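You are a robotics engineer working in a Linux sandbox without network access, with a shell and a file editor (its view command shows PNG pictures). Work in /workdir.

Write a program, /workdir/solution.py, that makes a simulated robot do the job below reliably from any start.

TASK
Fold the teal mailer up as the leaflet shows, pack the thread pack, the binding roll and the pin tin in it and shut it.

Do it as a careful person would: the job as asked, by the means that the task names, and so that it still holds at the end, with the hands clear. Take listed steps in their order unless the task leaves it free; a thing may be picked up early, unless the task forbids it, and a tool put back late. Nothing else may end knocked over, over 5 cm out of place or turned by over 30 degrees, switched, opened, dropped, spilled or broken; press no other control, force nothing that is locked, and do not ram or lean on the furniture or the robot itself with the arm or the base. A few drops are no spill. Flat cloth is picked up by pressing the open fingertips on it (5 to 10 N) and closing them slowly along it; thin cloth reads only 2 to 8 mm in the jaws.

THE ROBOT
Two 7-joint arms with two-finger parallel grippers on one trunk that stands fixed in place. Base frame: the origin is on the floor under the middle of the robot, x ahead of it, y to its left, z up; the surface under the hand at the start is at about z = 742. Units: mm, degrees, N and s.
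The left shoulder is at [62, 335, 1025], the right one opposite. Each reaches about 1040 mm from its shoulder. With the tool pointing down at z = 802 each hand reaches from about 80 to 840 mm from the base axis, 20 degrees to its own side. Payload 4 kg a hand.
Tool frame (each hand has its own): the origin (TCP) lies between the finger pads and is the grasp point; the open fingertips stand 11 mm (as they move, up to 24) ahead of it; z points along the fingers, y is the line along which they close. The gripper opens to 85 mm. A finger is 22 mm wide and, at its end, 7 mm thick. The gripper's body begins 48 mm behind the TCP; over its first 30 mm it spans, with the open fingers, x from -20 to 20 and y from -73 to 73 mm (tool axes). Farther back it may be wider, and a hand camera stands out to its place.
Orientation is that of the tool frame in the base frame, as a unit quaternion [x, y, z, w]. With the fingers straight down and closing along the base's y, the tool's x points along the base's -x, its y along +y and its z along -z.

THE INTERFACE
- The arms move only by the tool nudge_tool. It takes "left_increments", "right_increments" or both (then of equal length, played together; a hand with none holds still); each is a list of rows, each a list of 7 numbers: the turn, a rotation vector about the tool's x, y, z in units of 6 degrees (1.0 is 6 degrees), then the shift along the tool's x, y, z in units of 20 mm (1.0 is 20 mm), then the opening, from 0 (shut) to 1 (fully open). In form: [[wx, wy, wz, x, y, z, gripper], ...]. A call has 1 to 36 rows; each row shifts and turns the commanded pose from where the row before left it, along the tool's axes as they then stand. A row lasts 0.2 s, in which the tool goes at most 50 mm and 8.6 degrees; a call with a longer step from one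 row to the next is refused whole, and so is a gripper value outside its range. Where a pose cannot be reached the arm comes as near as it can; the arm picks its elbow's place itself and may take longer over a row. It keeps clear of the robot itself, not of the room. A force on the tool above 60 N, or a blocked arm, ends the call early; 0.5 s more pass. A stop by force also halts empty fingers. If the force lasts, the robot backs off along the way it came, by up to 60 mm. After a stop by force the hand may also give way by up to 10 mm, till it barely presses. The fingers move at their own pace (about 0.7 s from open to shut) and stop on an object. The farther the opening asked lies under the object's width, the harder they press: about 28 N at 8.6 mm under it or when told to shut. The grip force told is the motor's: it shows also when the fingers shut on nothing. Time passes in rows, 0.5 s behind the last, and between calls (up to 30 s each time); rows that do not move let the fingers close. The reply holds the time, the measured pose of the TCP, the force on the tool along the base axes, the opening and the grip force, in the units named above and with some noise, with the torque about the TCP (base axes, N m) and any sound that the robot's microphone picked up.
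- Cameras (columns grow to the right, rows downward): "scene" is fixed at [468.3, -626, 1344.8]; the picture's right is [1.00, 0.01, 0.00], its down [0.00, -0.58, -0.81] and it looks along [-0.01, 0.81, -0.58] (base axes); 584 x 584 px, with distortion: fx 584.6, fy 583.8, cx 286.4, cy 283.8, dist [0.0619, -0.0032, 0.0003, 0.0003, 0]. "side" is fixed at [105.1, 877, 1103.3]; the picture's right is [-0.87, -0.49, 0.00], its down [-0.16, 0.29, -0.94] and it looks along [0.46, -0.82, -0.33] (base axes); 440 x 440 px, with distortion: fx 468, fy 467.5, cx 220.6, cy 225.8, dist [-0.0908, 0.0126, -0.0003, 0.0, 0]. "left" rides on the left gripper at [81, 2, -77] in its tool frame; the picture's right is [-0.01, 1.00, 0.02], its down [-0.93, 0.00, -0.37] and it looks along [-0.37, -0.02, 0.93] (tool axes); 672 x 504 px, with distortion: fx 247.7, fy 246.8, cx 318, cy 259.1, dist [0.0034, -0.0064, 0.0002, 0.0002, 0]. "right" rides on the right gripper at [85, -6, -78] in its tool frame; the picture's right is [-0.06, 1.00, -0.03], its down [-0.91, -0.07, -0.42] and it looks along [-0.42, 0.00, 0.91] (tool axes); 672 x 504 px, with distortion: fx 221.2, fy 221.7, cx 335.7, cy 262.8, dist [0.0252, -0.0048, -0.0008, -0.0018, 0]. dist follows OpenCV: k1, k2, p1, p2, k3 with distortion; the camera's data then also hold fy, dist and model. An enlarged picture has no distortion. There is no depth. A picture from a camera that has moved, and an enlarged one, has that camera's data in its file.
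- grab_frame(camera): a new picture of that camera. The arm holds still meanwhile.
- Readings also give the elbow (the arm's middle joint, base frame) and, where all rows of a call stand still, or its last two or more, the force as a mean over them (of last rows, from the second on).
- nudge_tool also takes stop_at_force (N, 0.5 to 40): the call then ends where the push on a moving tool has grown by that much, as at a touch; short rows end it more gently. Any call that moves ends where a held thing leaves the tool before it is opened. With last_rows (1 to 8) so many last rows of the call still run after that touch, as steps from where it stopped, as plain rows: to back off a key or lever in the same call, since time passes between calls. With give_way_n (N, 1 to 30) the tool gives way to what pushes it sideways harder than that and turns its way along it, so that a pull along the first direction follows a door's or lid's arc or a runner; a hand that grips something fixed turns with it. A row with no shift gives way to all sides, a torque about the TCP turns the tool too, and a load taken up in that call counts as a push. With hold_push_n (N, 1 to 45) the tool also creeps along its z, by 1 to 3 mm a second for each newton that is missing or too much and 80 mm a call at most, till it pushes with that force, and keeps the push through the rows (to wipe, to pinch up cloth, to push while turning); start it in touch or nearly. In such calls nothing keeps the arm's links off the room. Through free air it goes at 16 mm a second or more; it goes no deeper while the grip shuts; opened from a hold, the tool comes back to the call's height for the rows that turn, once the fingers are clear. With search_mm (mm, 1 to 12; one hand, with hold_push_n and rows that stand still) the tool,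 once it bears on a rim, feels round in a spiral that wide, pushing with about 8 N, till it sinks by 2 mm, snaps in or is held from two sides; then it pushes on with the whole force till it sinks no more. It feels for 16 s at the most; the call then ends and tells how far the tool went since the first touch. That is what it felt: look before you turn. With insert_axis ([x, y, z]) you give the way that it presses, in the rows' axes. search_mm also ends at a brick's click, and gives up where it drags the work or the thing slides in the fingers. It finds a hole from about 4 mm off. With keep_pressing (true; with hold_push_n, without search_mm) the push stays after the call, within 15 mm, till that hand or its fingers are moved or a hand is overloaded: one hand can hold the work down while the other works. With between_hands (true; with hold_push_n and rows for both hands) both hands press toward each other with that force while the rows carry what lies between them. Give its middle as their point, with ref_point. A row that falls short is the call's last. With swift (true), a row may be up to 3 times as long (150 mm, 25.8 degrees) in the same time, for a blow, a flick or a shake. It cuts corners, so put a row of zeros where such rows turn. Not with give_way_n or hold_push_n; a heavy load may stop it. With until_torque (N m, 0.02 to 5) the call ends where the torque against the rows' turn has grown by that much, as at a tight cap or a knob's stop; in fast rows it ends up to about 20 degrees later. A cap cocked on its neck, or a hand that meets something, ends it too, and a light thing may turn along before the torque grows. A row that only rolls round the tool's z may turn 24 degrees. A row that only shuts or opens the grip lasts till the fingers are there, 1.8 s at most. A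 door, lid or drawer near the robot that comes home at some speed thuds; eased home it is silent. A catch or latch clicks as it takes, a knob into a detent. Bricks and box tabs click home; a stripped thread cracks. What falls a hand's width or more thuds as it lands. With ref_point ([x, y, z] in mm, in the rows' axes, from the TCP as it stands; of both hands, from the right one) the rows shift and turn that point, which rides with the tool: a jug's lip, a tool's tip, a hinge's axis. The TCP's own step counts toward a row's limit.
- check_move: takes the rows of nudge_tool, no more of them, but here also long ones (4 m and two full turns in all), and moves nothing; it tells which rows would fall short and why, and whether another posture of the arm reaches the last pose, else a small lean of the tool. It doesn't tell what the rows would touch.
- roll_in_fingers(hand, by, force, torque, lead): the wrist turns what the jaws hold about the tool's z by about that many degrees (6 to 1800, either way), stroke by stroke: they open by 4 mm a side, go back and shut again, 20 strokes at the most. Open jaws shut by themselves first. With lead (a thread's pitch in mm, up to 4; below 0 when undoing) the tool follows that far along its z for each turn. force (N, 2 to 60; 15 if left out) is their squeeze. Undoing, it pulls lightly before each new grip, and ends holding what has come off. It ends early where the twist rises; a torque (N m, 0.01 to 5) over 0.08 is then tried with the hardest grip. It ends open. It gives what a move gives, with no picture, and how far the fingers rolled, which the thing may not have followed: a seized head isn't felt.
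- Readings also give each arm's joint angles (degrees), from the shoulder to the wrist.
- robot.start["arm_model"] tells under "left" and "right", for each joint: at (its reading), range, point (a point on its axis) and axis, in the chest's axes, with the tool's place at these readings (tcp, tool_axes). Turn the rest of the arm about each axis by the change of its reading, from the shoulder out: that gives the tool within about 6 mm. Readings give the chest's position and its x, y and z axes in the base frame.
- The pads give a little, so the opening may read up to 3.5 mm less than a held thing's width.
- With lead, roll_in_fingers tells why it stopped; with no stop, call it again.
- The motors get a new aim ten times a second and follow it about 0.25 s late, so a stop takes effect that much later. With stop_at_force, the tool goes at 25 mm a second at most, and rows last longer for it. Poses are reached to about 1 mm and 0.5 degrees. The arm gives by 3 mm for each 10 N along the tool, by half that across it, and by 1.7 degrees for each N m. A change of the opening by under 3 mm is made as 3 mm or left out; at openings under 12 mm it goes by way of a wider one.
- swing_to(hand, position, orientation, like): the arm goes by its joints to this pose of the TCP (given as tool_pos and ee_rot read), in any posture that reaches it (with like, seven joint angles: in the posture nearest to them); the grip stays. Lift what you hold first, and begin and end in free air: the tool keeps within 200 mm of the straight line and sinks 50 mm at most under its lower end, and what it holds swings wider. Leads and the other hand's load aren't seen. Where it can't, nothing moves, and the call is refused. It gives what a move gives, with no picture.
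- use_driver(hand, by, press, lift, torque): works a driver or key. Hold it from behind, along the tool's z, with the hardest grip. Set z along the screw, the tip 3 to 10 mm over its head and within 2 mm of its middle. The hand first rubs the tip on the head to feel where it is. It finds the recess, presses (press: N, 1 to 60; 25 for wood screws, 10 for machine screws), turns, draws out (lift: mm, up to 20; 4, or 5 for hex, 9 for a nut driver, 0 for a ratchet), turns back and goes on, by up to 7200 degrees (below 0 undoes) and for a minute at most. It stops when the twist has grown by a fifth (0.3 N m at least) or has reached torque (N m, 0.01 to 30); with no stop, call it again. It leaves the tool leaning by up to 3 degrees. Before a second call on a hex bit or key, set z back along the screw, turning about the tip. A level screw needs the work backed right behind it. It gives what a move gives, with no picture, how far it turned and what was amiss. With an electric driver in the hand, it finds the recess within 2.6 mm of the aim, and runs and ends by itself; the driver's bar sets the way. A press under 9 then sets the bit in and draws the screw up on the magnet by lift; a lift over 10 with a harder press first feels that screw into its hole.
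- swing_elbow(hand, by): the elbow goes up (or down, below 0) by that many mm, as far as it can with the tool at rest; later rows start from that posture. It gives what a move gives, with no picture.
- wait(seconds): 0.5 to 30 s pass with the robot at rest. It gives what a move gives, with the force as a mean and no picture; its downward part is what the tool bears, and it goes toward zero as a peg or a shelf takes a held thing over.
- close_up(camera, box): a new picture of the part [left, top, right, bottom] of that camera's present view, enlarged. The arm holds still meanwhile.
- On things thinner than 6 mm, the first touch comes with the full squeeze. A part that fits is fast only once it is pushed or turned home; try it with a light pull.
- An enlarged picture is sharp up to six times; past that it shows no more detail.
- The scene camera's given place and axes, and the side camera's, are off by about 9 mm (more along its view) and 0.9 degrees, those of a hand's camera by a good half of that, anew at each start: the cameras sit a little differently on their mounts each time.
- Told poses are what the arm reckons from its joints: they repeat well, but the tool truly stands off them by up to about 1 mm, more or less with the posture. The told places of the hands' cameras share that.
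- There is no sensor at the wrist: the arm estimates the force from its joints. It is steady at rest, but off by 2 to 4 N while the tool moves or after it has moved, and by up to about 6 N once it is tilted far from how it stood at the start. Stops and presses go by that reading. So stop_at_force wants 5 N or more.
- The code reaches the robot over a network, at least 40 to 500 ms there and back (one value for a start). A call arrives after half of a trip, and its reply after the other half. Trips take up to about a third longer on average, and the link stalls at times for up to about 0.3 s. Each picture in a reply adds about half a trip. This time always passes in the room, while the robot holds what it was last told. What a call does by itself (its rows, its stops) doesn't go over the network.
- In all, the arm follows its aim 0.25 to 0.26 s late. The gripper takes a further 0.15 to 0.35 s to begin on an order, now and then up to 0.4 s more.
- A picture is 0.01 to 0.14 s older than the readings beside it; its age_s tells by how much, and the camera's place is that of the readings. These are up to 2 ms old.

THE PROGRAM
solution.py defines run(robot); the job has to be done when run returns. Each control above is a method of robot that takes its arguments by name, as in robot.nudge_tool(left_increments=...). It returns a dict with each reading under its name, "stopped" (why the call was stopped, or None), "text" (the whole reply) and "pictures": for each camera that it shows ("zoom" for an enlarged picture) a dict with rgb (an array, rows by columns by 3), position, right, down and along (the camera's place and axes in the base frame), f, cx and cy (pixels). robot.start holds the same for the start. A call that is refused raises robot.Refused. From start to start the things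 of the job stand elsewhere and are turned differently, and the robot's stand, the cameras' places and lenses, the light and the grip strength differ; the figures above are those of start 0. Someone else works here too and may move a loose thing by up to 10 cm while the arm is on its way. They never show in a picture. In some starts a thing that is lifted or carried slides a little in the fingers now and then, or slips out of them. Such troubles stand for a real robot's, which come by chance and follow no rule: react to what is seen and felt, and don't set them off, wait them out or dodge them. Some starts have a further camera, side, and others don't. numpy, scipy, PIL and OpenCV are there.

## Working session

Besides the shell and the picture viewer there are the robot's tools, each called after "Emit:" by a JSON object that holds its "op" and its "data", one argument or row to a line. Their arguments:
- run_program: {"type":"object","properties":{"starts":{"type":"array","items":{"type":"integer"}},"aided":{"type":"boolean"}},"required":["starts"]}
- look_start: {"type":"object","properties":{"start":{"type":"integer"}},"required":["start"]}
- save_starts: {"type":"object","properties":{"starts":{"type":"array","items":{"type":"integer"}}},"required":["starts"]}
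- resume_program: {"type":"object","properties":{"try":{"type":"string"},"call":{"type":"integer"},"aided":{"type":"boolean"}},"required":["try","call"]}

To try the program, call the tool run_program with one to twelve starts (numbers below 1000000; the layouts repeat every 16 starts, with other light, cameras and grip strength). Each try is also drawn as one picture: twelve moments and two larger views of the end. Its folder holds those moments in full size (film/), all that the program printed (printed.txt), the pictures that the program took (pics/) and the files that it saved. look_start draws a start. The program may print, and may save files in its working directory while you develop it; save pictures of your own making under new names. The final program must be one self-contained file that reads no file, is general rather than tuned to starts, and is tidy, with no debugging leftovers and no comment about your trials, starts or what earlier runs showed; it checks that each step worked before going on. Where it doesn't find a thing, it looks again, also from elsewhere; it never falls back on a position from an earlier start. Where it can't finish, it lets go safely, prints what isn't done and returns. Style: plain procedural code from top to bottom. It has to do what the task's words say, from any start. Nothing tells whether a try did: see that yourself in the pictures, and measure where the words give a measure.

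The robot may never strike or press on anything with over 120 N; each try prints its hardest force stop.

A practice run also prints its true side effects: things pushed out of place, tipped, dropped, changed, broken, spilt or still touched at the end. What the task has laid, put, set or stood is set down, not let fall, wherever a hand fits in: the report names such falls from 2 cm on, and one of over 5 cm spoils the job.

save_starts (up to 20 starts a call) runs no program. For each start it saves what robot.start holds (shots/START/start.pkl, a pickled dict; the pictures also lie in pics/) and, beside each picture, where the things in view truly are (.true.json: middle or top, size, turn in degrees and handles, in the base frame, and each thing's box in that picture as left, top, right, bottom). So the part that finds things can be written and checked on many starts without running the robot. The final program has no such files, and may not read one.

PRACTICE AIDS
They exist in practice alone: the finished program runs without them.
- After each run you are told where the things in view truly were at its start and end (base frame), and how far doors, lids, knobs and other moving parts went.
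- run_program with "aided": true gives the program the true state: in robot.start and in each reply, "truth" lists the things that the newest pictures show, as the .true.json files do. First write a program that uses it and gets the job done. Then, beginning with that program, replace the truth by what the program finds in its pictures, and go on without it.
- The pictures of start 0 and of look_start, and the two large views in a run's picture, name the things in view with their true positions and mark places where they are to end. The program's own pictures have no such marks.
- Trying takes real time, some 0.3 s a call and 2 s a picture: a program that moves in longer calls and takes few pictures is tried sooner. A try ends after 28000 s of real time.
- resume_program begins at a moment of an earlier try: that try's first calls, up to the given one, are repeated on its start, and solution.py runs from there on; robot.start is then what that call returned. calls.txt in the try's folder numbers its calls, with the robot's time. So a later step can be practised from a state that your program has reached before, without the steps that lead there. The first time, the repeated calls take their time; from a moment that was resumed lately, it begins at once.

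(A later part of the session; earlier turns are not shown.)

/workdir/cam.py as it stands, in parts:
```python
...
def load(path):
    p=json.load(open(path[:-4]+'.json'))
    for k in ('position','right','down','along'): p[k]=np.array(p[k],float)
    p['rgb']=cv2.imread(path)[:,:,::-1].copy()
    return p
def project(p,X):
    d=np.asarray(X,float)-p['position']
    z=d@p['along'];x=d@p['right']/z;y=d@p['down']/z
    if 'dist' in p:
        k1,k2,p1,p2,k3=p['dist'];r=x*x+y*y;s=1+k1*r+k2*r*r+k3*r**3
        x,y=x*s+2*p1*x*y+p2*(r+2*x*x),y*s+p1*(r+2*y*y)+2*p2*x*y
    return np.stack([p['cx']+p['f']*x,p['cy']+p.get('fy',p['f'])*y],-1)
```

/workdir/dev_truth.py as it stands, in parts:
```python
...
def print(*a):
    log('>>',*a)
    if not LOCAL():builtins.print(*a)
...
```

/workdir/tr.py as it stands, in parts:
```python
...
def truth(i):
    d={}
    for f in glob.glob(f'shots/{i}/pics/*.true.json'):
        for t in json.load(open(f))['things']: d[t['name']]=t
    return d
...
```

```bash
cd /workdir && for s in 67 92 109 127; do W=160 ./lg "036_start$s*" | sed -n '1p;/== start_front_wall/,/== fold_front/p'; done; for s in 27 38 53 62; do W=160 ./lg "035_start$s*" | sed -n '1p;/== start_front_wall/,/== fold_front/p'; done; ls runs/036_start74 runs/036_start74/film
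```

```text
# 036_start67
== start_front_wall 0 call 32
press_down t56 l[14,-30,8] f[0,5,44] w86 |
locate t57 l[14,-30,8] f[0,5,44] w86 |
start_front_ t62 r[-90,-48,3] f[-13,-3,15] w53 |
start_front_ t66 r[-106,-50,73] f[1,-2,-1] w51 | F=23
   LIMIT left [ -67.  112. -134.  105.   57.  103.   42.]
== fold_front_wall 0 call 50
# 036_start92
== start_front_wall 0 call 32
press_down t53 l[13,-31,9] f[-1,7,40] w86 |
locate t55 l[13,-31,9] f[-1,7,40] w86 |
start_front_ t59 r[-90,-47,3] f[-13,-2,15] w54 |
start_front_ t64 r[-106,-50,74] f[0,-0,0] w52 | F=24
   LIMIT left [ -72.  109. -131.   97.   55.  106.   50.]
== fold_front_wall 0 call 48
# 036_start109
== start_front_wall 0 call 32
press_down t55 l[14,-29,8] f[-1,2,41] w86 |
locate t57 l[14,-29,8] f[-1,2,41] w86 |
start_front_ t61 r[-90,-47,3] f[-12,-3,11] w53 |
start_front_ t66 r[-104,-49,73] f[0,0,-0] w51 | F=24
== fold_front_wall 0 call 48
# 036_start127
== start_front_wall 0 call 32
press_down t51 l[14,-30,8] f[1,4,33] w86 |
locate t52 l[14,-30,8] f[1,4,33] w86 |
start_front_ t58 r[-90,-48,2] f[-18,-2,14] w54 |
start_front_ t62 r[-105,-50,73] f[-1,-1,-2] w51 | F=25
   LIMIT left [ -69.  105. -124.   95.   55.   99.   53.]
== fold_front_wall 0 call 49
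# 035_start27
== start_front_wall 0 call 32
press_down t52 l[15,-31,8] f[1,4,36] w86 |
locate t53 l[15,-31,8] f[1,4,36] w86 |
start_front_ t59 r[-90,-48,2] f[-12,-2,13] w55 |
start_front_ t62 r[-106,-51,74] f[-1,-0,0] w52 | F=24
   LIMIT left [ -63.  112. -135.  108.   58.  101.   37.]
== fold_front_wall 0 call 49
# 035_start38
== start_front_wall 0 call 31
press_down t50 l[14,-30,8] f[-1,4,40] w86 |
locate t51 l[14,-30,8] f[-0,4,40] w86 |
start_front_ t55 r[-90,-49,3] f[-14,-3,15] w54 |
start_front_ t59 r[-105,-51,73] f[-0,1,-2] w51 | F=24
   LIMIT left [ -75.  108. -128.   90.   55.  110.   60.]
== fold_front_wall 0 call 47
# 035_start53
== start_front_wall 0 call 31
press_down t65 l[14,-32,8] f[-0,1,30] w86 |
locate t68 l[14,-32,8] f[-0,1,30] w86 |
start_front_ t73 r[-91,-46,3] f[-14,-4,10] w53 |
== start_front_wall 1 call 48
press_down t102 l[14,-32,8] f[-3,5,32] w86 |
locate t104 l[14,-32,8] f[-3,5,32] w86 |
start_front_ t111 r[-90,-47,2] f[-15,-4,11] w53 |
start_front_ t116 r[-104,-50,72] f[-0,0,-2] w51 | x=507
== start_front_wall 2 call 67
press_down t143 l[14,-31,8] f[-3,4,32] w86 |
locate t146 l[14,-31,8] f[-2,4,31] w86 |
start_front_ t152 r[-91,-47,3] f[-15,-3,13] w53 |
start_front_ t156 r[-105,-50,73] f[1,-0,-1] w51 | F=7 x=509 y=262
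== start_front_wall 3 call 85
press_down t182 l[13,-31,7] f[-4,6,34] w86 |
locate t185 l[13,-31,7] f[-4,6,33] w86 |
start_front_ t190 r[-90,-47,3] f[-14,-4,13] w54 |
start_front_ t195 r[-106,-50,72] f[-0,0,-1] w52 | F=26 x=511 yaw=-3
== fold_front_wall 0 call 104
# 035_start62
== start_front_wall 0 call 32
press_down t75 l[14,-30,8] f[6,5,34] w86 |
locate t78 l[14,-30,8] f[6,5,33] w86 |
start_front_ t84 r[-91,-50,3] f[-18,-0,21] w54 |
start_front_ t88 r[-106,-50,73] f[1,0,-2] w51 | F=24
   LIMIT left [ -61.  108. -127.  114.   60.   88.   32.]
   LIMIT left [ -60.  108. -127.  114.   60.   88.   32.]
== fold_front_wall 0 call 50
runs/036_start74:
calls.txt
film
film.png
joints.txt
log.txt
pics
printed.txt
rec01.pkl
rec02.pkl
rec03.pkl
rec04.pkl
rec05.pkl
rec06.pkl
rec07.pkl
rec08.pkl
rec09.pkl
rec10.pkl
rec11.pkl
rec12.pkl
rec13.pkl
rec14.pkl
solution.py

runs/036_start74/film:
00_0s.png
01_13s.png
02_33s.png
03_46s.png
04_58s.png
05_76s.png
06_87s.png
07_104s.png
08_118s.png
09_132s.png
10_161s.png
11_172s.png
```

```bash
cd /workdir && for s in 67 92 127 109; do W=170 ./lg "036_start$s*" | sed -n '1p;/== fold_side right 0/,/== \(fold_side right 1\|fold_side left\)/p'; done
```

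```text
# 036_start67
== fold_side right 0 call 154
pinch_board t288 l[-60,62,37] f[0,-0,2] w3 | F=90 y=222
raise_side_f t296 l[-59,67,45] f[-1,-0,3] w3 | lo=12 tilt=12
raise_side_f t298 l[-59,59,38] f[-0,3,6] w3 | lo=1 ro=17 rt=8 ri=7 tilt=1
raise_side_f t302 r[-3,-90,72] f[1,-0,2] w55 | rfe=90 rbe=98 ro=90 rt=49 ri=29
set_jaws t304 l[-58,59,40] f[-1,0,1] w50 | ri=33
travel t308 l[19,95,81] f[0,-0,-0] w28 | ri=35
pinch_board t311 l[28,95,30] f[0,4,2] w3 | F=88 lbe=92 rt=47
square_back_ t313 l[18,94,14] f[1,-0,1] w3 | F=82 B=89 rbe=90 rt=51
roll_inner_w t314 r[-3,-86,36] f[3,1,-1] w44 | rt=64 ri=71
roll_inner_w t316 r[-3,-83,16] f[0,0,1] w34 | ri=87
roll_inner_w t318 r[-3,-94,14] f[0,1,-1] w11 | ri=112
seat_tabs t319 r[-4,-94,16] f[-1,-1,-2] w9 | ri=115
set_jaws t321 l[18,94,15] f[-0,1,1] w30 | lbe=87 y=224
seat_tabs t328 r[-1,-96,19] f[2,-2,9] w18 | rt=68 ri=112 tilt=3
seat_tabs t332 l[-44,55,48] f[-3,2,1] w40 | x=428
seat_tabs t335 l[-41,55,48] f[-8,3,3] w41 | x=430
seat_tabs t335 l[-40,55,48] f[-9,3,3] w41 |
seat_tabs t336 l[-38,54,48] f[-8,3,4] w41 | x=432
seat_tabs t338 l[-62,55,90] f[0,3,1] w40 | lw=9
fold_side t339 r[-3,-94,15] f[1,-1,-1] w9 | rt=62 ri=117 x=426 tilt=1
pinch_board t345 l[-61,62,37] f[1,-2,1] w3 | F=85 x=424
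>> Trying again: the tabs did not click
let_go t346 r[-3,-94,16] f[1,1,-1] w20 | ri=113 x=422 tilt=3
let_go t347 r[-3,-94,86] f[1,-0,-1] w20 | B=69 rfe=88 rbe=86 ro=52 rt=38 ri=70
let_go t349 r[-5,-94,226] f[1,0,-0] w20 | B=71
let_go t351 l[-62,62,36] f[0,0,3] w20 | F=78 tilt=1
let_go t352 l[-64,62,107] f[-2,-0,1] w20 | F=73 B=69
== fold_side right 1 call 204
# 036_start92
== fold_side right 0 call 154
pinch_board t280 l[-61,62,36] f[-1,-1,1] w3 | F=90 y=260
raise_side_f t287 l[-59,69,43] f[-1,-1,1] w3 | lo=12 x=428 y=262 tilt=12
raise_side_f t290 l[-59,61,36] f[-1,1,6] w3 | lo=1 ro=18 rt=8 ri=7 y=260 tilt=0
raise_side_f t294 r[-2,-91,72] f[1,0,6] w54 | rbe=98 ro=90 rt=48 ri=32
set_jaws t296 l[-59,61,40] f[-1,1,1] w51 | F=81 ri=36
travel t300 l[18,95,80] f[-0,-1,-0] w28 | rt=46
travel t301 l[21,94,82] f[-1,1,-0] w28 | ri=38
pinch_board t303 l[31,95,31] f[-1,-0,-0] w3 | lbe=92
square_back_ t305 l[20,95,15] f[-0,1,2] w3 | B=89 rbe=90 rt=50 x=430
roll_inner_w t306 r[-3,-87,36] f[1,1,3] w44 | rfe=92 rt=76 ri=58
roll_inner_w t307 r[-3,-84,16] f[-0,1,3] w35 | ri=77
roll_inner_w t310 r[-3,-94,13] f[0,-2,-1] w11 | rfe=90 rt=69 ri=109
set_jaws t313 l[20,95,16] f[-1,-1,1] w30 | lbe=87
lift_off t314 l[20,95,86] f[-0,-0,-0] w30 | F=84
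seat_tabs t320 r[-1,-96,18] f[0,-2,6] w19 | rt=73 y=263 tilt=2
seat_tabs t324 l[-43,55,48] f[-4,0,2] w40 | x=432
seat_tabs t325 l[-41,55,48] f[-6,1,1] w40 | x=434
seat_tabs t326 l[-39,55,48] f[-7,1,1] w40 | x=436
seat_tabs t327 l[-38,55,48] f[-7,2,1] w40 | ri=107
seat_tabs t328 l[-36,55,48] f[-8,-1,2] w40 | yaw=9
seat_tabs t329 l[-60,55,90] f[-1,0,0] w39 | x=434
fold_side t331 r[-3,-94,14] f[-1,0,0] w9 | rt=67 ri=113 x=430 y=261
pinch_board t335 l[-59,62,36] f[-1,0,0] w3 | F=87
>> Trying again: the tabs did not click
let_go t337 r[-3,-94,15] f[0,1,1] w20 | F=84 rt=65 ri=108
let_go t338 r[-2,-95,86] f[1,0,0] w20 | B=68 rbe=87 ro=52 rt=41 ri=67
let_go t340 r[-4,-94,226] f[-0,0,0] w20 | B=71
let_go t342 l[-59,62,36] f[-0,-1,0] w20 | F=79 tilt=0
let_go t343 l[-62,62,106] f[-0,-0,-0] w20 | F=76 B=69
== fold_side right 1 call 206
# 036_start127
== fold_side right 0 call 156
pinch_board t278 l[-60,62,38] f[-0,0,1] w3 | F=90 x=436
raise_side_f t285 l[-58,69,45] f[0,-2,2] w3 | lo=11 y=265 tilt=11
raise_side_f t287 l[-58,62,38] f[-2,-1,3] w3 | lo=1 ro=17 rt=8 ri=7 y=263 tilt=0
raise_side_f t291 r[-3,-91,72] f[-1,-1,4] w55 | rfe=90 rbe=99 ro=90 rt=50 ri=26
set_jaws t293 l[-58,61,41] f[-1,-1,0] w50 | ri=29
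travel t297 l[18,95,81] f[-0,-2,-2] w28 | rt=48 ri=32
pinch_board t300 l[27,95,31] f[-1,2,0] w3 | lbe=92
square_back_ t302 l[18,95,15] f[1,-2,-1] w3 | F=82 B=89 rbe=90 rt=54
roll_inner_w t303 r[-4,-87,36] f[-1,-1,3] w44 | rt=66 ri=72 x=438
roll_inner_w t304 r[-4,-83,15] f[-1,-0,-1] w34 | ri=86
roll_inner_w t307 r[-4,-94,13] f[-1,3,-1] w11 | rt=68 ri=110
set_jaws t310 l[18,95,16] f[0,-1,-1] w30 | lbe=85
seat_tabs t317 r[-2,-96,18] f[-1,-3,8] w19 | rt=74 ri=107 x=440 y=265 tilt=3
seat_tabs t323 l[-39,55,50] f[-4,-3,0] w41 | x=442
seat_tabs t325 l[-36,55,49] f[-6,-3,1] w41 | x=444
fold_side t328 r[-4,-95,15] f[-1,0,-1] w9 | rt=62 ri=117 x=439 y=262 tilt=1
pinch_board t332 l[-60,62,38] f[4,-3,-2] w3 | F=85 x=437
>> Trying again: the tabs did not click
let_go t334 r[-4,-95,15] f[-1,2,-1] w20 | ri=110 x=434 tilt=3
let_go t335 r[-3,-94,85] f[1,0,-2] w20 | B=71 rfe=87 rbe=85 ro=52 rt=41 ri=69
let_go t338 l[-61,62,37] f[0,-0,-2] w20 | F=79 tilt=0
let_go t339 l[-63,62,107] f[-1,-1,-1] w20 | F=76
== fold_side right 1 call 206
# 036_start109
== fold_side right 0 call 157
pinch_board t281 l[-61,62,38] f[-0,0,1] w3 | F=90 x=424 y=276
raise_side_f t287 l[-59,68,45] f[-1,1,2] w3 | lo=11 y=278 tilt=12
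raise_side_f t290 l[-59,60,38] f[-0,2,4] w3 | lo=1 ro=17 rt=8 ri=7 y=276 tilt=0
raise_side_f t294 r[-3,-91,71] f[0,-0,5] w54 | rfe=90 rbe=98 ro=90 rt=48 ri=31
set_jaws t296 l[-59,60,40] f[-1,0,0] w50 | ri=35
travel t300 l[18,94,81] f[-1,-3,0] w30 | rt=46 ri=37
pinch_board t302 l[27,94,31] f[-2,1,2] w3 | lbe=91
square_back_ t304 l[17,94,14] f[2,0,0] w3 | F=81 B=89 rbe=90 rt=51
roll_inner_w t306 r[-4,-87,34] f[0,0,2] w43 | rt=70 ri=67
roll_inner_w t307 r[-3,-84,14] f[1,2,1] w35 | rt=74 ri=79 x=426
roll_inner_w t309 r[-4,-95,13] f[0,-1,0] w12 | rt=70 ri=108
seat_tabs t310 r[-3,-95,14] f[-1,-1,-2] w9 | ri=110
set_jaws t312 l[17,94,15] f[1,1,1] w30 | lbe=85
seat_tabs t320 r[-0,-95,19] f[1,-1,10] w18 | F=83 rt=79 ri=102 x=428 y=280 tilt=3
   ! ['heard: click, click']
set_jaws t325 r[-3,-100,13] f[1,-0,1] w36 | F=87 y=278 tilt=0
== fold_side left 0 call 189
```

```bash
cd /workdir && for r in 032_start19 033_start19 034_start19; do W=190 ./lg "$r" | head -45; done; cat x1.py
```

```text
# 032_start19
travel t296 l[-58,46,107] f[0,0,-1] w60 | F=73 B=61 lfe=85 lbe=88 lw=19 rfe=85 rbe=84 x=426 y=219 yaw=12
grip_front_w t298 l[-59,45,38] f[0,-2,0] w3 | F=90
raise_side_f t304 l[-59,52,48] f[3,-2,0] w3 | lo=12 y=222 tilt=12
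raise_side_f t306 l[-60,45,38] f[-0,1,5] w3 | lo=1 ro=18 rt=8 ri=7 tilt=0
raise_side_f t310 r[-2,-86,72] f[1,-2,5] w45 | rfe=90 rbe=98 ro=90 rt=48 ri=28
set_jaws t312 l[-59,44,40] f[1,-0,0] w50 | F=81 ri=31
square_walls t316 l[11,96,61] f[4,0,13] w86 | B=63 rfe=94 rbe=100
square_walls t318 l[-0,97,43] f[2,-1,6] w26 | F=91 B=86 lw=12 rfe=90 rbe=90 rt=54
   ! ['stopped in row 7 (right hand): the held thing left the tool; the commanded pose is now the measured one']
roll_inner_w t322 r[-3,-92,51] f[2,-2,4] w21 | ro=86 rt=90 ri=25
roll_inner_w t324 r[-4,-88,36] f[1,1,3] w46 | ro=90 rt=96 ri=40
roll_inner_w t326 r[-3,-84,15] f[2,1,1] w35 | ri=57
roll_inner_w t328 r[-3,-93,12] f[1,3,3] w11 | rt=70 ri=109
roll_inner_w t331 r[-2,-98,7] f[1,-5,3] w11 | lfe=79 lbe=83 y=217
set_jaws t333 r[-4,-94,7] f[1,1,-1] w34 | rt=67 ri=96
travel t334 r[-3,-94,83] f[1,-2,0] w34 | lfe=75 lbe=80 lo=8 rbe=88 ro=80 rt=53 ri=61 x=429 y=212 tilt=8
travel t336 r[-2,-95,71] f[1,-5,1] w9 | lfe=78 lbe=83 lo=4 rbe=90 ro=90 ri=122 y=216 tilt=4
press_home t337 r[-3,-94,57] f[1,-5,3] w9 | lfe=82 lbe=86 lo=1 rt=58 ri=120 y=221 tilt=0
press_home t338 r[-3,-94,57] f[-1,-7,10] w9 |
press_home t338 r[-3,-94,57] f[-2,-6,14] w9 |
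lift_off t340 r[-3,-92,104] f[2,2,-4] w9 | lfe=78 lbe=79 lo=14 rt=40 ri=128 x=431 y=206 tilt=14
lift_off t341 l[-0,96,91] f[2,-1,-2] w24 | lo=7 y=208 tilt=12
# 033_start19
   ! ['stopped in row 6 (left hand): the held thing left the tool; the commanded pose is now the measured one']
sq: o90.4 t58.1 sum84.0 F90 B85 w44.1 f[ 2 -1  2] hold6 dv2.0 tilt0
in: o89.8 t96.2 sum151.3 F90 B85 w34.4 f[0 0 1] hold6 dv2.0 tilt0
18: o89.1 t77.0 sum169.9 F90 B85 w18.1 f[2 2 2] hold6 dv0.8 tilt0
15: o89.2 t75.1 sum171.1 F91 B85 w17.3 f[1 3 1] hold6 dv0.8 tilt0
10.5: o89.9 t69.4 sum178.4 F91 B86 w10.8 f[1 0 0] hold7 dv-0.2 tilt0
shut: o90.0 t70.4 sum180.1 F91 B86 w9.1 f[ 1 -3 -2] hold7 dv0.8 tilt0
-5: o90.4 t72.3 sum180.1 F91 B86 w9.7 f[ 0 -3  2] hold6 dv0.8 tilt2
   ! ['heard: click, click']
-10: o90.4 t79.5 sum180.4 F91 B86 w12.0 f[ 0 -3  7] hold5 dv1.8 tilt3
-15: o90.4 t81.3 sum180.4 F91 B86 w15.2 f[ 0 -3  7] hold4 dv1.8 tilt3
-20: o90.4 t83.2 sum180.4 F91 B86 w18.8 f[ 1 -4  8] hold4 dv2.7 tilt3
open: o89.6 t82.8 sum179.2 F91 B87 w29.6 f[3 0 0] hold5 dv2.7 tilt1
open: o89.6 t82.8 sum179.2 F91 B87 w32.9 f[ 2 -1 -1] hold5 dv2.7 tilt1
# 034_start19
[11.2 95.3 61. ]: o91.8 t47.5 sum78.8 F81 B64 w44.5 f[ 1 -1  3] hold14 dv1.8 tilt0
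(6, 52, 70) [ 6.9 95.2 56.5]: o91.2 t51.9 sum82.5 F85 B79 w44.1 f[2 0 1] hold10 dv1.8 tilt0
   ! ['stopped in row 2 (left hand): the held thing left the tool; the commanded pose is now the measured one']
(4, 49, 55) [ 5.4 95.6 53.2]: o90.4 t55.2 sum84.2 F87 B85 w44.1 f[2 0 1] hold12 dv1.8 tilt0
(2, 47, 45) [ 3.5 95.5 49. ]: o90.4 t55.6 sum84.4 F92 B88 w44.1 f[1 0 1] hold9 dv1.8 tilt0
(1, 47, 38) [ 1.5 95.8 47.6]: o90.4 t55.8 sum84.4 F92 B87 w44.1 f[1 0 1] hold5 dv2.7 tilt0
(0, 47, 32) [ 0.1 95.5 46.8]: o90.4 t56.3 sum84.4 F91 B85 w44.1 f[1 0 1] hold5 dv2.7 tilt0
(0, 47, 26) [-0.6 96.2 47.1]: o90.4 t56.5 sum84.4 F88 B84 w44.1 f[1 0 1] hold3 dv2.7 tilt0
(0, 41, 26) [ 0.6 95.9 43. ]: o90.4 t56.5 sum84.2 F92 B87 w44.1 f[1 0 1] hold10 dv2.7 tilt0
(0, 35, 26) [ 0.8 95.9 40.4]: o90.4 t56.6 sum84.1 F92 B91 w44.1 f[2 1 1] hold17 dv2.7 tilt0
(0, 30, 26) [ 1.2 95.7 38.8]: o90.4 t56.6 sum84.0 F92 B91 w44.1 f[2 1 1] hold26 dv2.7 tilt0
def P(tag,h='right'):
    note(job.robot.wait(seconds=0.5));R=job.readings;o,y,f=true_state();t,i=f[h+' top'],f[h+' inner']
    log(f"{tag}: o{f[h+' outer']:.1f} t{t:.1f} sum{t+i:.1f} F{f['front']:.0f} B{f['back']:.0f} w{R[h+'_width']:.1f} f{about(Z,-box.yaw).apply(R[h+'_contact_force']).round().astype(int)} hold{push_on(OTHER[h]):.0f} dv{to_box(o)[1]:.1f} tilt{D.T['teal mailer'].get('tilt',0):.0f}")
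def pre(robot,h='right'):
    global rep
    use_truth();dev_init(robot);rep=lambda *a:None
    grip_front_wall(OTHER[h]);locate();raise_side_flap(h);square_walls(OTHER[h]);P('sq')
    move(**{h:[inner_pad(h,66,z,0,44) for z in (52,45,35)]+[inner_pad(h,66,25,0,38),inner_pad(h,67,16,0,34)]});P('in')
    move(**{h:[inner_pad(h,100-w,z,o,w) for w,z,o in((30,13,0),(27,12,0),(24,12,1),(21,12,2),(18,12,4))]});P(18)
def X(robot):
    h='right';pre(robot)
    move(right=[inner_pad(h,85,12.5,4,15)]*2);P(15)
    move(right=[inner_pad(h,89.5,14,0,10.5)]*2);P(10.5)
    G=lambda z,o,w:tips_at((-3,-94.6-18*sin(-o),z),attitude(h,0,o,180),w)
    move(right=[G(16,0,0)]*3);P('shut')
    for o in(-5,-10,-15,-20):move(right=[G(16,o,0)]);P(o)
    move(right=[G(16,-20,30)]*3);P('open')
    move(right=[G(16,0,34)]*2);P('open')
def zoom(cam,p,r):
    q=job.robot.grab_frame(camera=cam)['pictures'][cam];d=to_base(vec(*p))-q['position'];z=d@q['along'];x=q['cx']+q['f']*(d@q['right'])/z;y=q['cy']+q['f']*(d@q['down'])/z;k=q['f']*r/z
    job.robot.close_up(camera=cam,box=[int(max(0,x-k)),int(max(0,y-k*.75)),int(min(x+k,q['rgb'].shape[1])),int(min(y+k*.75,q['rgb'].shape[0]))])
def X2(robot):
    global rep
    h='right';use_truth();dev_init(robot);rep=lambda *a:None
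    grip_front_wall(OTHER[h]);locate();raise_side_flap(h);release_front_wall('left')
    E=lambda u,z,w:tips_at((u,96,z),attitude('left',0,2,90),w)
    T=lambda:to_box(measured('left')[0]+measured('left')[1].apply(Z*tips_ahead(job.readings['left_width']))).round(1)
    travel(left=[E(8,88,85)]);move(left=[E(8,69,85),E(8,55,85)]);P(f'{T()}')
    for u,z,w in((6,52,70),(4,49,55),(2,47,45),(1,47,38),(0,47,32),(0,47,26),(0,41,26),(0,35,26),(0,30,26)):
        move(left=[E(u,z,w)]*2);P(f'{u,z,w} {T()}')
    zoom('right',(0,95,45),70)
```

```bash
cd /workdir && cat sim.py | head -120; W=170 ./lg "036_start109*" | sed -n '/== fold_front_wall/,/== raise_back/p;/== fold_side left 0/,/== pack/p'
```

```text
"""own rough physics model of mailer + two floating grippers, same API subset as the robot"""
import mujoco,numpy as np,cv2,os,sys,glob
from scipy.spatial.transform import Rotation as Rot
from scipy.spatial import ConvexHull
T=2.7
def rect(a,b,c,d): return [(a,c),(b,c),(b,d),(a,d)]
def panels():
    P={'':(None,None,None,rect(-59,59,-98,98),0)}
    P['front wall']=('',(-59,0),(0,1),rect(-118.5,-59,-95,95),190)
    P['back wall']=('',(59,0),(0,-1),rect(59,118,-95,95),190)
    P['lid']=('back wall',(118,0),(0,-1),rect(118,232.5,-87,87),174)
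    arc=[(263.5+22*np.sin(a),61+22*np.cos(a)) for a in np.radians([0,30,60,90])]
    P['tuck flap']=('lid',(232.5,0),(0,-1),[(232.5,-83),(232.5,83)]+arc+[(u,-v) for u,v in arc[::-1]],166)
    for s,n in((1,'left '),(-1,'right ')):
        m=lambda q:[(u,s*v) for u,v in q]
        ear=[(61.5,94.6),(61.5,147),(65,150),(100,150),(114,125),(115.5,94.6)]
        P[n+'front ear']=('front wall',(-88,s*94.6),(s,0),m([(-u,v) for u,v in ear]),54)
        P[n+'back ear']=('back wall',(88,s*94.6),(s,0),m(ear),54)
        P[n+'outer wall']=('',(0,s*98),(s,0),m([(-59,98),(59,98),(60.3,106),(60.3,157),(-60.3,157),(-60.3,106)]),118)
        P[n+'wall top']=(n+'outer wall',(0,s*157),(s,0),m(rect(-56,56,157,163.8)),112)
        P[n+'inner wall']=(n+'wall top',(0,s*163.8),(s,0),m([(-56,163.8),(56,163.8),(53.5,221),(-53.5,221)]),112)
        P[n+'lid wing']=('lid',(172,s*87),(s,0),m([(120.5,87),(122,95),(128,106),(140,119),(160,133),(185,140),(208,138),(225.5,87)]),105)
    return P
def prism(poly,x0,x1): return [(x,y,z) for y,z in poly for x in(x0,x1)]
def ring(r,z,rx=None): return [((rx or r)*np.cos(a),r*np.sin(a),z) for a in np.radians(np.arange(0,360,22.5))]
def bar(a,b,r): return [(p[0]+r*np.cos(t),p[1]+r*np.sin(t)) for p in(a,b) for t in np.radians(np.arange(0,360,45))]
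def box(c,h,ry=0): return (Rot.from_euler('y',ry,degrees=True).apply([(i*h[0],j*h[1],k*h[2]) for i in(-1,1) for j in(-1,1) for k in(-1,1)])+c).tolist()
FIXED={'palm':prism([(-38,-78),(-16,-64),(16,-64),(38,-78),(38,-95),(-38,-95)],-28,28)+ring(38,-125),'wrist':ring(40,-122)+ring(47,-140)+ring(47,-310),
 'cam':box((88,0,-94),(13,13,15),-22),'arm':box((60,0,-108),(24,6,4),-25),'lump':box((-47,0,-122),(11,15,22)),'vis':box((66,0,-156),(20,45,15))}
def finger_parts():  # name:(origin y,z, verts rel. origin) at the open state
    return {'link':((13.2,-77.5),prism(bar((0,0),(37,44),5.5),-19.5,19.5)),
     'pad':((50.2,-33.5),prism(rect(-7.7,-0.7,7,44.5),-11,11)),
     'fol':((50.2,-33.5),prism([(-1,35),(2.5,35),(6.5,24),(6.5,0),(-1,0)],-8,8)),
     'fol2':((50.2,-33.5),prism(bar((0,0),(18,-6.5),6),-13.5,13.5)),
     'drv':((30.6,-83.5),prism(bar((0,0),(31.5,-3.8),6),-12,12)),
     'cpl':((62.1,-87.3),prism(bar((0,0),(6.1,47.3),5.5),-6,6))}
def hand_meshes(w):
    out=[np.array(v,float) for v in FIXED.values()];F=finger_parts()
    ph=np.arctan2(37,44)-np.arcsin((37-(85-w)/2)/57.5)
    rot=lambda v,a:Rot.from_rotvec([a,0,0]).apply(v)
    J=rot([0,37,44],ph)+[0,13.2,-77.5];D=rot([0,31.5,-3.8],ph)+[0,30.6,-83.5];d=J+[0,18,-6.5]-D
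    q=[rot(F['link'][1],ph)+[0,13.2,-77.5],F['pad'][1]+J,F['fol'][1]+J,F['fol2'][1]+J,rot(F['drv'][1],ph)+[0,30.6,-83.5],rot(F['cpl'][1],np.arctan2(6.1,47.3)-np.arctan2(d[1],d[2]))+D]
    return out+q+[x*[1,-1,1] for x in q]
f3=lambda v:' '.join(f'{x/1000:.6f}' for x in np.ravel(v))
class Refused(Exception):pass
class Sim:
    Refused=Refused
    def __init__(s,c=(437,127,734),yaw=0,k=0.13/190,yl=1.0,ratio=0.62,mu=0.35,pad=0.6,state=None,items=False):
        s.P=panels();s.yl=yl;s.ratio=ratio;assets=[];s.shots=[]
        def mesh(n,v): assets.append(f'<mesh name="{n}" vertex="{f3(v)}"/>');return n
        def body(n,org):
            par,piv,ax,poly,L=s.P[n];piv=np.array(piv or(0,0),float);nm=n or 'base'
            x=f'<body name="{nm}" pos="{f3(list(piv-org)+[0])}">' if n else f'<body name="base" pos="{f3([c[0],c[1],c[2]+T/2])}" euler="0 0 {np.radians(yaw)}"><freejoint/>'
            if n:x+=f'<joint name="{n}" axis="{ax[0]} {ax[1]} 0" stiffness="{k*L/0.3}" damping="{k*L*0.02}" armature="4e-5" frictionloss="{k*L*0.13}" solreffriction="0.004 1" solimpfriction=".9999 .9999 .001" range="{RANGE[0]} {RANGE[1] if "top" not in n and "inner" not in n else RANGE[2]}"/>'
            x+=f'<geom name="{nm}" type="mesh" mesh="{mesh(nm,[(u-piv[0],v-piv[1],z) for u,v in poly for z in(-T/2,T/2)])}" density="180" friction="{mu}" contype="1" conaffinity="7" rgba=".1 .55 .55 1"/>'
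            return x+''.join(body(m,piv) for m in s.P if s.P[m][0]==n)+'</body>'
        W=body('',np.zeros(2));eq='';act=''
        for h,bit in(('left',2),('right',4)):
            g=lambda n,v,fr=pad,m=0.02:f'<geom name="{h}_{n}" type="mesh" mesh="{mesh(h+n,v)}" mass="{m}" friction="{fr}" contype="{bit}" conaffinity="{6-bit}" rgba="{".9 .9 .9" if n in("wrist","vis") else ".35 .35 .35" if "pad" not in n else ".7 .4 .3"} 1"/>'
            W+=f'<body name="{h}" gravcomp="1"><joint type="free" name="{h}"/><inertial pos="0 0 0" mass="2" diaginertia=".02 .02 .02"/>'+''.join(g(n,v) for n,v in FIXED.items())
            F=finger_parts()
            for sg in(1,-1):
                V=lambda n:np.array(F[n][1])*[1,sg,1];t=f'{h}{sg}'
                J=lambda n:f'<joint name="{t}{n}" axis="{sg} 0 0" armature="0.002" damping="0.05"/>'
                W+=f'<body gravcomp="1" pos="{f3([0,sg*13.2,-77.5])}">{J("a")}{g(f"link{sg}",V("link"))}<body gravcomp="1" pos="{f3([0,sg*37,44])}">{J("b")}{g(f"pad{sg}",V("pad"),0.7)}{g(f"fol{sg}",V("fol"))}{g(f"folb{sg}",V("fol2"))}</body></body>'
                W+=f'<body gravcomp="1" pos="{f3([0,sg*30.6,-83.5])}">{J("c")}{g(f"drv{sg}",V("drv"))}<body gravcomp="1" pos="{f3([0,sg*31.5,-3.8])}">{g(f"cpl{sg}",V("cpl"))}</body></body>'
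                eq+=f'<joint joint1="{t}b" joint2="{t}a" polycoef="0 -1 0 0 0" solref="0.004 1" solimp=".99 .999 .001"/><joint joint1="{t}c" joint2="{t}a" solref="0.004 1"/>'
            eq+=f'<joint joint1="{h}-1a" joint2="{h}1a" solref="0.004 1" solimp=".99 .999 .001"/>';act+=f'<position name="{h}" joint="{h}1a" kp="150" kv="2" forcerange="-3.2 3.2"/>';W+='</body>'
        ex=''.join(f'<pair geom1="{a} {b} ear" geom2="{g}" solref="0.004 1" solimp=".99 .995 .001" friction=".35 .35 0 0 0"/>' for a in('left','right') for b in('front','back') for g in('base',a+' outer wall'))
        if items:
            for i,(p,hs) in enumerate((((4,55),(43,21,14)),((4,-55),(31,20,10)),((4,0),(24,24,15)))):
                q=Rot.from_euler('z',yaw,degrees=True).apply([p[0],p[1],T+hs[2]])+c
                W+=f'<body name="item{i}" pos="{f3(q)}" euler="0 0 {np.radians(yaw)}"><freejoint/><geom name="item{i}" type="mesh" mesh="{mesh(f"item{i}",box((0,0,0),hs))}" mass="0.03" friction="0.5" conaffinity="7" rgba=".9 .7 .1 1"/></body>'
        s.m=m=mujoco.MjModel.from_xml_string(f'<mujoco><compiler angle="radian"/><option timestep="0.002" integrator="implicitfast" cone="elliptic" impratio="10"><flag multiccd="enable"/></option><default><geom solref="0.006 1" solimp=".98 .99 .001"/></default><asset>{"".join(assets)}</asset><worldbody><geom name="table" type="box" size="1 1 .05" pos=".4 0 {c[2]/1000-.05}" friction="0.3" conaffinity="7"/>{W}</worldbody><contact>{ex}</contact><equality>{eq}</equality><actuator>{act}</actuator></mujoco>')
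        s.d=d=mujoco.MjData(m);s.c=np.array(c,float);s.yaw=yaw
        s.J=[n for n in s.P if n];s.qa=np.array([m.joint(n).qposadr[0] for n in s.J]);s.locked=set();s.ty=np.array([k*s.P[n][4] for n in s.J]);s.pm=np.zeros(len(s.J));s.ji=[m.joint(n).id for n in s.J]
        s.cmd={'left':[np.array([480,250,1030.]),Rot.from_quat([0,1,0,0]),1],'right':[np.array([480,-200,1030.]),Rot.from_quat([0,1,0,0]),1]}
        s.F={h:np.zeros(3) for h in s.cmd};s.hit={}
        for h in s.cmd:s.put(h)
        if state:
            d.qpos[:len(state['q'])]=state['q'];m.qpos_spring[s.qa]=state['sp'];s.cmd={h:list(v) for h,v in state['cmd'].items()};d.time=state['t'];s.pm=state['pm'];plastic(m.qpos_spring[s.qa],d.qpos[s.qa],s)
            for n in state['lock']:s.lock(n)
        mujoco.mj_forward(m,d);s.start=s.reply()
    def state(s): return dict(q=s.d.qpos.copy(),sp=s.m.qpos_spring[s.qa].copy(),cmd={h:list(v) for h,v in s.cmd.items()},lock=set(s.locked),t=s.d.time,pm=s.pm.copy())
    def lock(s,n):
        s.locked.add(n)
        for p in('outer wall','wall top','inner wall'):
            j=s.m.joint(n+p);s.m.jnt_range[j.id]=np.radians([89,91]);s.m.jnt_solref[j.id]=[.004,1]
    def put(s,h):
        a=s.m.joint(h).qposadr[0];s.d.qpos[a:a+3]=s.cmd[h][0]/1000;s.d.qpos[a+3:a+7]=np.roll(s.cmd[h][1].as_quat(),1)
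    def run(s,new,dt):
        m,d=s.m,s.d;n=int(dt/0.002);e=np.zeros(3);H=[]
        for i,h in enumerate(s.cmd):
            a=s.cmd[h];b=new.get(h,a);t=np.arange(1,n+1)[:,None]/n
            H.append((h,i,m.joint(h).qposadr[0],m.joint(h).dofadr[0],(a[0]+(b[0]-a[0])*t)/1000,np.roll((a[1]*Rot.from_rotvec(t*(a[1].inv()*b[1]).as_rotvec())).as_quat(),1,1).copy(),np.arctan2(37,44)-np.arcsin((37-42.5*(1-(a[2]+(b[2]-a[2])*t[:,0])))/57.5)))
            m.dof_damping[H[-1][3]:H[-1][3]+6]=[110]*3+[1.6]*3
        for k in range(n):
            for h,i,qa,da,p,q,g in H:
                s.F[h]=d.qfrc_applied[da:da+3]=2100*(p[k]-d.qpos[qa:qa+3]);mujoco.mju_subQuat(e,q[k],d.qpos[qa+3:qa+7]);d.qfrc_applied[da+3:da+6]=30*e;d.ctrl[i]=g[k]
            mujoco.mj_step(m,d)
            if k%5==0:
                q=d.qpos[s.qa];m.qpos_spring[s.qa]=plastic(m.qpos_spring[s.qa],q,s)
            if k%25==0:
                for nn in('left ','right '):
                    if nn not in s.locked:
                        b=d.body(nn+'inner wall');sg=1 if nn=='left ' else -1
                        X=(b.xpos+b.xmat.reshape(3,3)@[0,sg*.057,0]-d.body('base').xpos)@d.body('base').xmat.reshape(3,3)*1000
                        if abs(sg*X[1]-91)<2 and X[2]<4:s.lock(nn);s.sound.append('heard: click')
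                f=np.zeros(6)
                for i in range(d.ncon):
                    c=d.contact[i];a,b=m.geom(c.geom1).name,m.geom(c.geom2).name
                    if ("ear" in a+b and "wall" in a+b and "_" not in a+b) or (a=="table" and "_" not in b) or (('pad' in a)!=('pad' in b) and ('_' in a)!=('_' in b)):continue
                    mujoco.mj_contactForce(m,d,i,f)
                    if f[0]>(0.5 if '_' in a+b else 3):s.hit[a,b]=max(s.hit.get((a,b),0),f[0])
        s.cmd.update(new)
    sound=[]
    def reply(s):
        d=s.d;r={'clock':d.time,'stopped':None,'pictures':{}}
        for h in s.cmd:
            b=d.body(h);r[h+'_tool_pos']=list(b.xpos*1000);r[h+'_ee_rot']=list(np.roll(b.xquat,-1));r[h+'_contact_force']=list(-s.F[h]);r[h+'_joint angles']=[0]*7;r[h+'_elbow']=[0,0,1160 if h=='left' else 1240];r[h+'_finger_force']=abs(d.actuator(h).force[0])*9
== fold_front_wall 0 call 48
press_down t85 l[120,-25,7] f[-1,3,30] w86 |
locate t87 l[120,-25,7] f[-2,3,30] w86 |
fold_front_w t93 r[-4,-48,32] f[-14,-9,23] w36 | F=141 rfe=-6
fold_front_w t96 r[-73,-50,92] f[1,-1,1] w34 | F=73 rfe=-1
== raise_back_wall 0 call 64
== fold_side left 0 call 189
pinch_board t337 r[-59,-62,36] f[1,-1,1] w3 | F=90
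raise_side_f t344 r[-59,-69,43] f[1,0,-1] w3 | y=275 tilt=11
raise_side_f t347 r[-58,-61,36] f[-0,-2,1] w3 | lo=18 lt=8 li=7 y=278 tilt=0
raise_side_f t351 l[-4,93,69] f[-0,-0,6] w54 | lfe=90 lbe=90 lo=90 lt=68 li=12
roll_inner_w t352 l[-3,87,37] f[-3,-2,5] w43 | lt=99 li=34
roll_inner_w t354 l[-3,84,17] f[-1,-4,1] w34 | li=52
roll_inner_w t356 l[-3,95,14] f[-1,-6,-1] w11 | lt=70 li=108
lift_off t361 r[-59,-61,107] f[1,0,-0] w30 | B=87
   ! ['heard: click, click']
seat_tabs t364 l[-2,99,16] f[-1,3,9] w19 | lt=83 li=98
== pack thread pack 0 call 215
```

```bash
cd /workdir && python3 -c "
import pickle,cv2,numpy as np
ims=[]
for s in (74,81):
    r=pickle.load(open(f'runs/036_start{s}/rec02.pkl','rb'));print(r['fn'],len(r['views']))
    for k in (4,5):
        ims.append(cv2.imdecode(r['views'][k]['pic']['png'],1)[:,:,::-1])
cv2.imwrite('pics/a.jpg',np.vstack([np.hstack(ims[:2]),np.hstack(ims[2:])]))
print([k for k in r['T'] if 'mailer' not in k])
"
```

```text
calibrate 8
calibrate 8
['thread pack', 'binding roll', 'pin tin', 'order tray']
```

View /workdir/pics/a.jpg

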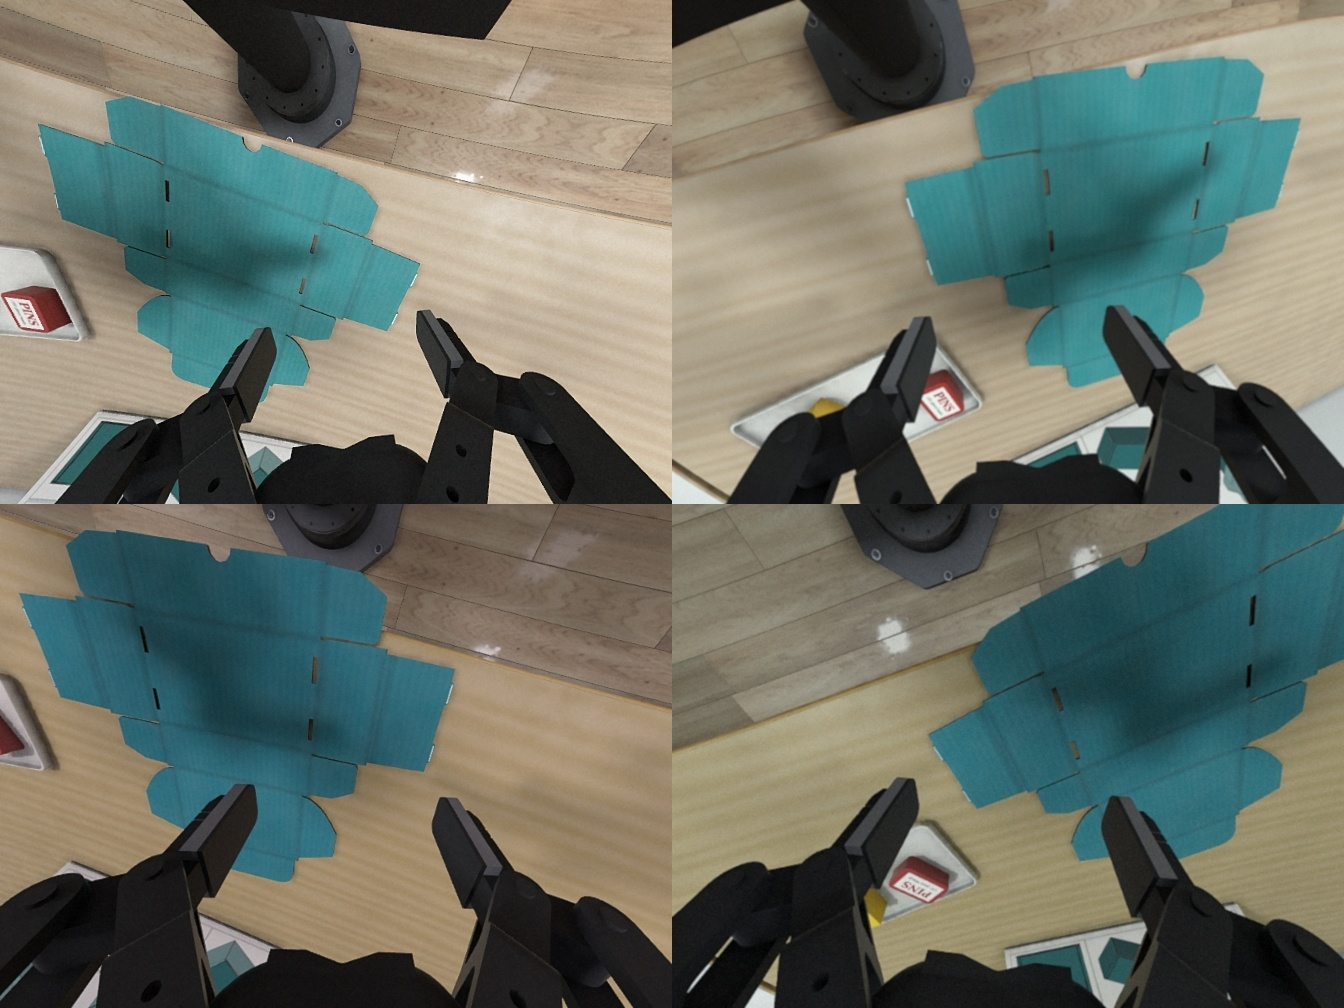

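```bash
cd /workdir && cat rect.py cam.py tr.py; ls shots/0 shots/0/pics
```

```text
import pickle,glob,cv2,numpy as np,sys
from cam import project
from scipy.spatial.transform import Rotation as R
tiles=[]
for run in ('035_start62','035_start27'):
    r=pickle.load(open(f'runs/{run}/rec02.pkl','rb'))
    o,yaw,f=r['state']
    for vi,(su,sv) in ((0,(1,1)),(4,(-1,1)),(5,(-1,-1))):
        p=dict(r['views'][vi]['pic']);im=cv2.imdecode(p['png'],1)[:,:,::-1]
        a,h=np.meshgrid(np.arange(-5,65,1/6),np.arange(65,-5,-1/6))
        X=np.stack([su*(59+h),sv*(94.6+a),a*0+2.7],-1).reshape(-1,3)
        q=project(p,o+R.from_euler('z',yaw,degrees=True).apply(X)).reshape(*a.shape,2).astype(np.float32)
        t=cv2.remap(np.ascontiguousarray(im),q[...,0],q[...,1],cv2.INTER_CUBIC)
        for g in range(0,61,10):
            for k in range(0,61,10):cv2.circle(t,((g+5)*6,(65-k)*6),1,(0,0,255),-1)
        tiles.append(t)
cv2.imwrite('pics/a.jpg',np.vstack([np.hstack(tiles[:3]),np.hstack(tiles[3:])]))
import json,cv2,numpy as np
def load(path):
    p=json.load(open(path[:-4]+'.json'))
    for k in ('position','right','down','along'): p[k]=np.array(p[k],float)
    p['rgb']=cv2.imread(path)[:,:,::-1].copy()
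    return p
def project(p,X):
    d=np.asarray(X,float)-p['position']
    z=d@p['along'];x=d@p['right']/z;y=d@p['down']/z
    if 'dist' in p:
        k1,k2,p1,p2,k3=p['dist'];r=x*x+y*y;s=1+k1*r+k2*r*r+k3*r**3
        x,y=x*s+2*p1*x*y+p2*(r+2*x*x),y*s+p1*(r+2*y*y)+2*p2*x*y
    return np.stack([p['cx']+p['f']*x,p['cy']+p.get('fy',p['f'])*y],-1)
import json,glob,pickle
def truth(i):
    d={}
    for f in glob.glob(f'shots/{i}/pics/*.true.json'):
        for t in json.load(open(f))['things']: d[t['name']]=t
    return d
if __name__=='__main__':
    names=set()
    for i in range(16):
        d=truth(i); names|=set(d)
        s=pickle.load(open(f'shots/{i}/start.pkl','rb'))
        print(i,'L',s['left_tool_pos'],'R',s['right_tool_pos'],s['chest position'])
        for n in ['teal mailer','mailer leaflet','order tray','thread pack','binding roll','pin tin']:
            t=d.get(n)
            if t: print('   ',n,[int(v) for v in t['centre']],[int(v) for v in t['size']],t['yaw'],end=';')
        print()
    print(names)
    for n,t in truth(1).items():
        t.pop('box',0);print(t)
shots/0:
pics
start.pkl

shots/0/pics:
000_left.json
000_left.png
000_left.true.json
000_right.json
000_right.png
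000_right.true.json
000_scene.json
000_scene.png
000_scene.true.json
000_side.json
000_side.png
000_side.true.json
```

```bash
cd /workdir && python3 -c "
import cv2,numpy as np
from cam import *;from tr import truth
from scipy.spatial.transform import Rotation as R
T=[]
for i in range(16):
    t=truth(i)['teal mailer'];p=load(f'shots/{i}/pics/000_scene.png')
    v,u=np.meshgrid(np.arange(280,-300,-2.),np.arange(380,-200,-2.))
    X=R.from_euler('z',t['yaw']+90,degrees=True).apply(np.stack([u,v,u*0],-1).reshape(-1,3))+[*t['centre'][:2],t['foot_top_z'][0]]
    q=project(p,X).reshape(*u.shape,2).astype(np.float32)
    im=cv2.remap(p['rgb'][:,:,::-1].copy(),q[...,0],q[...,1],1);cv2.putText(im,str(i),(5,20),0,.7,(0,0,255),2);T.append(im)
cv2.imwrite('pics/a.jpg',np.vstack([np.hstack(T[k:k+4]) for k in range(0,16,4)]))"
```

```text
(no output)
```

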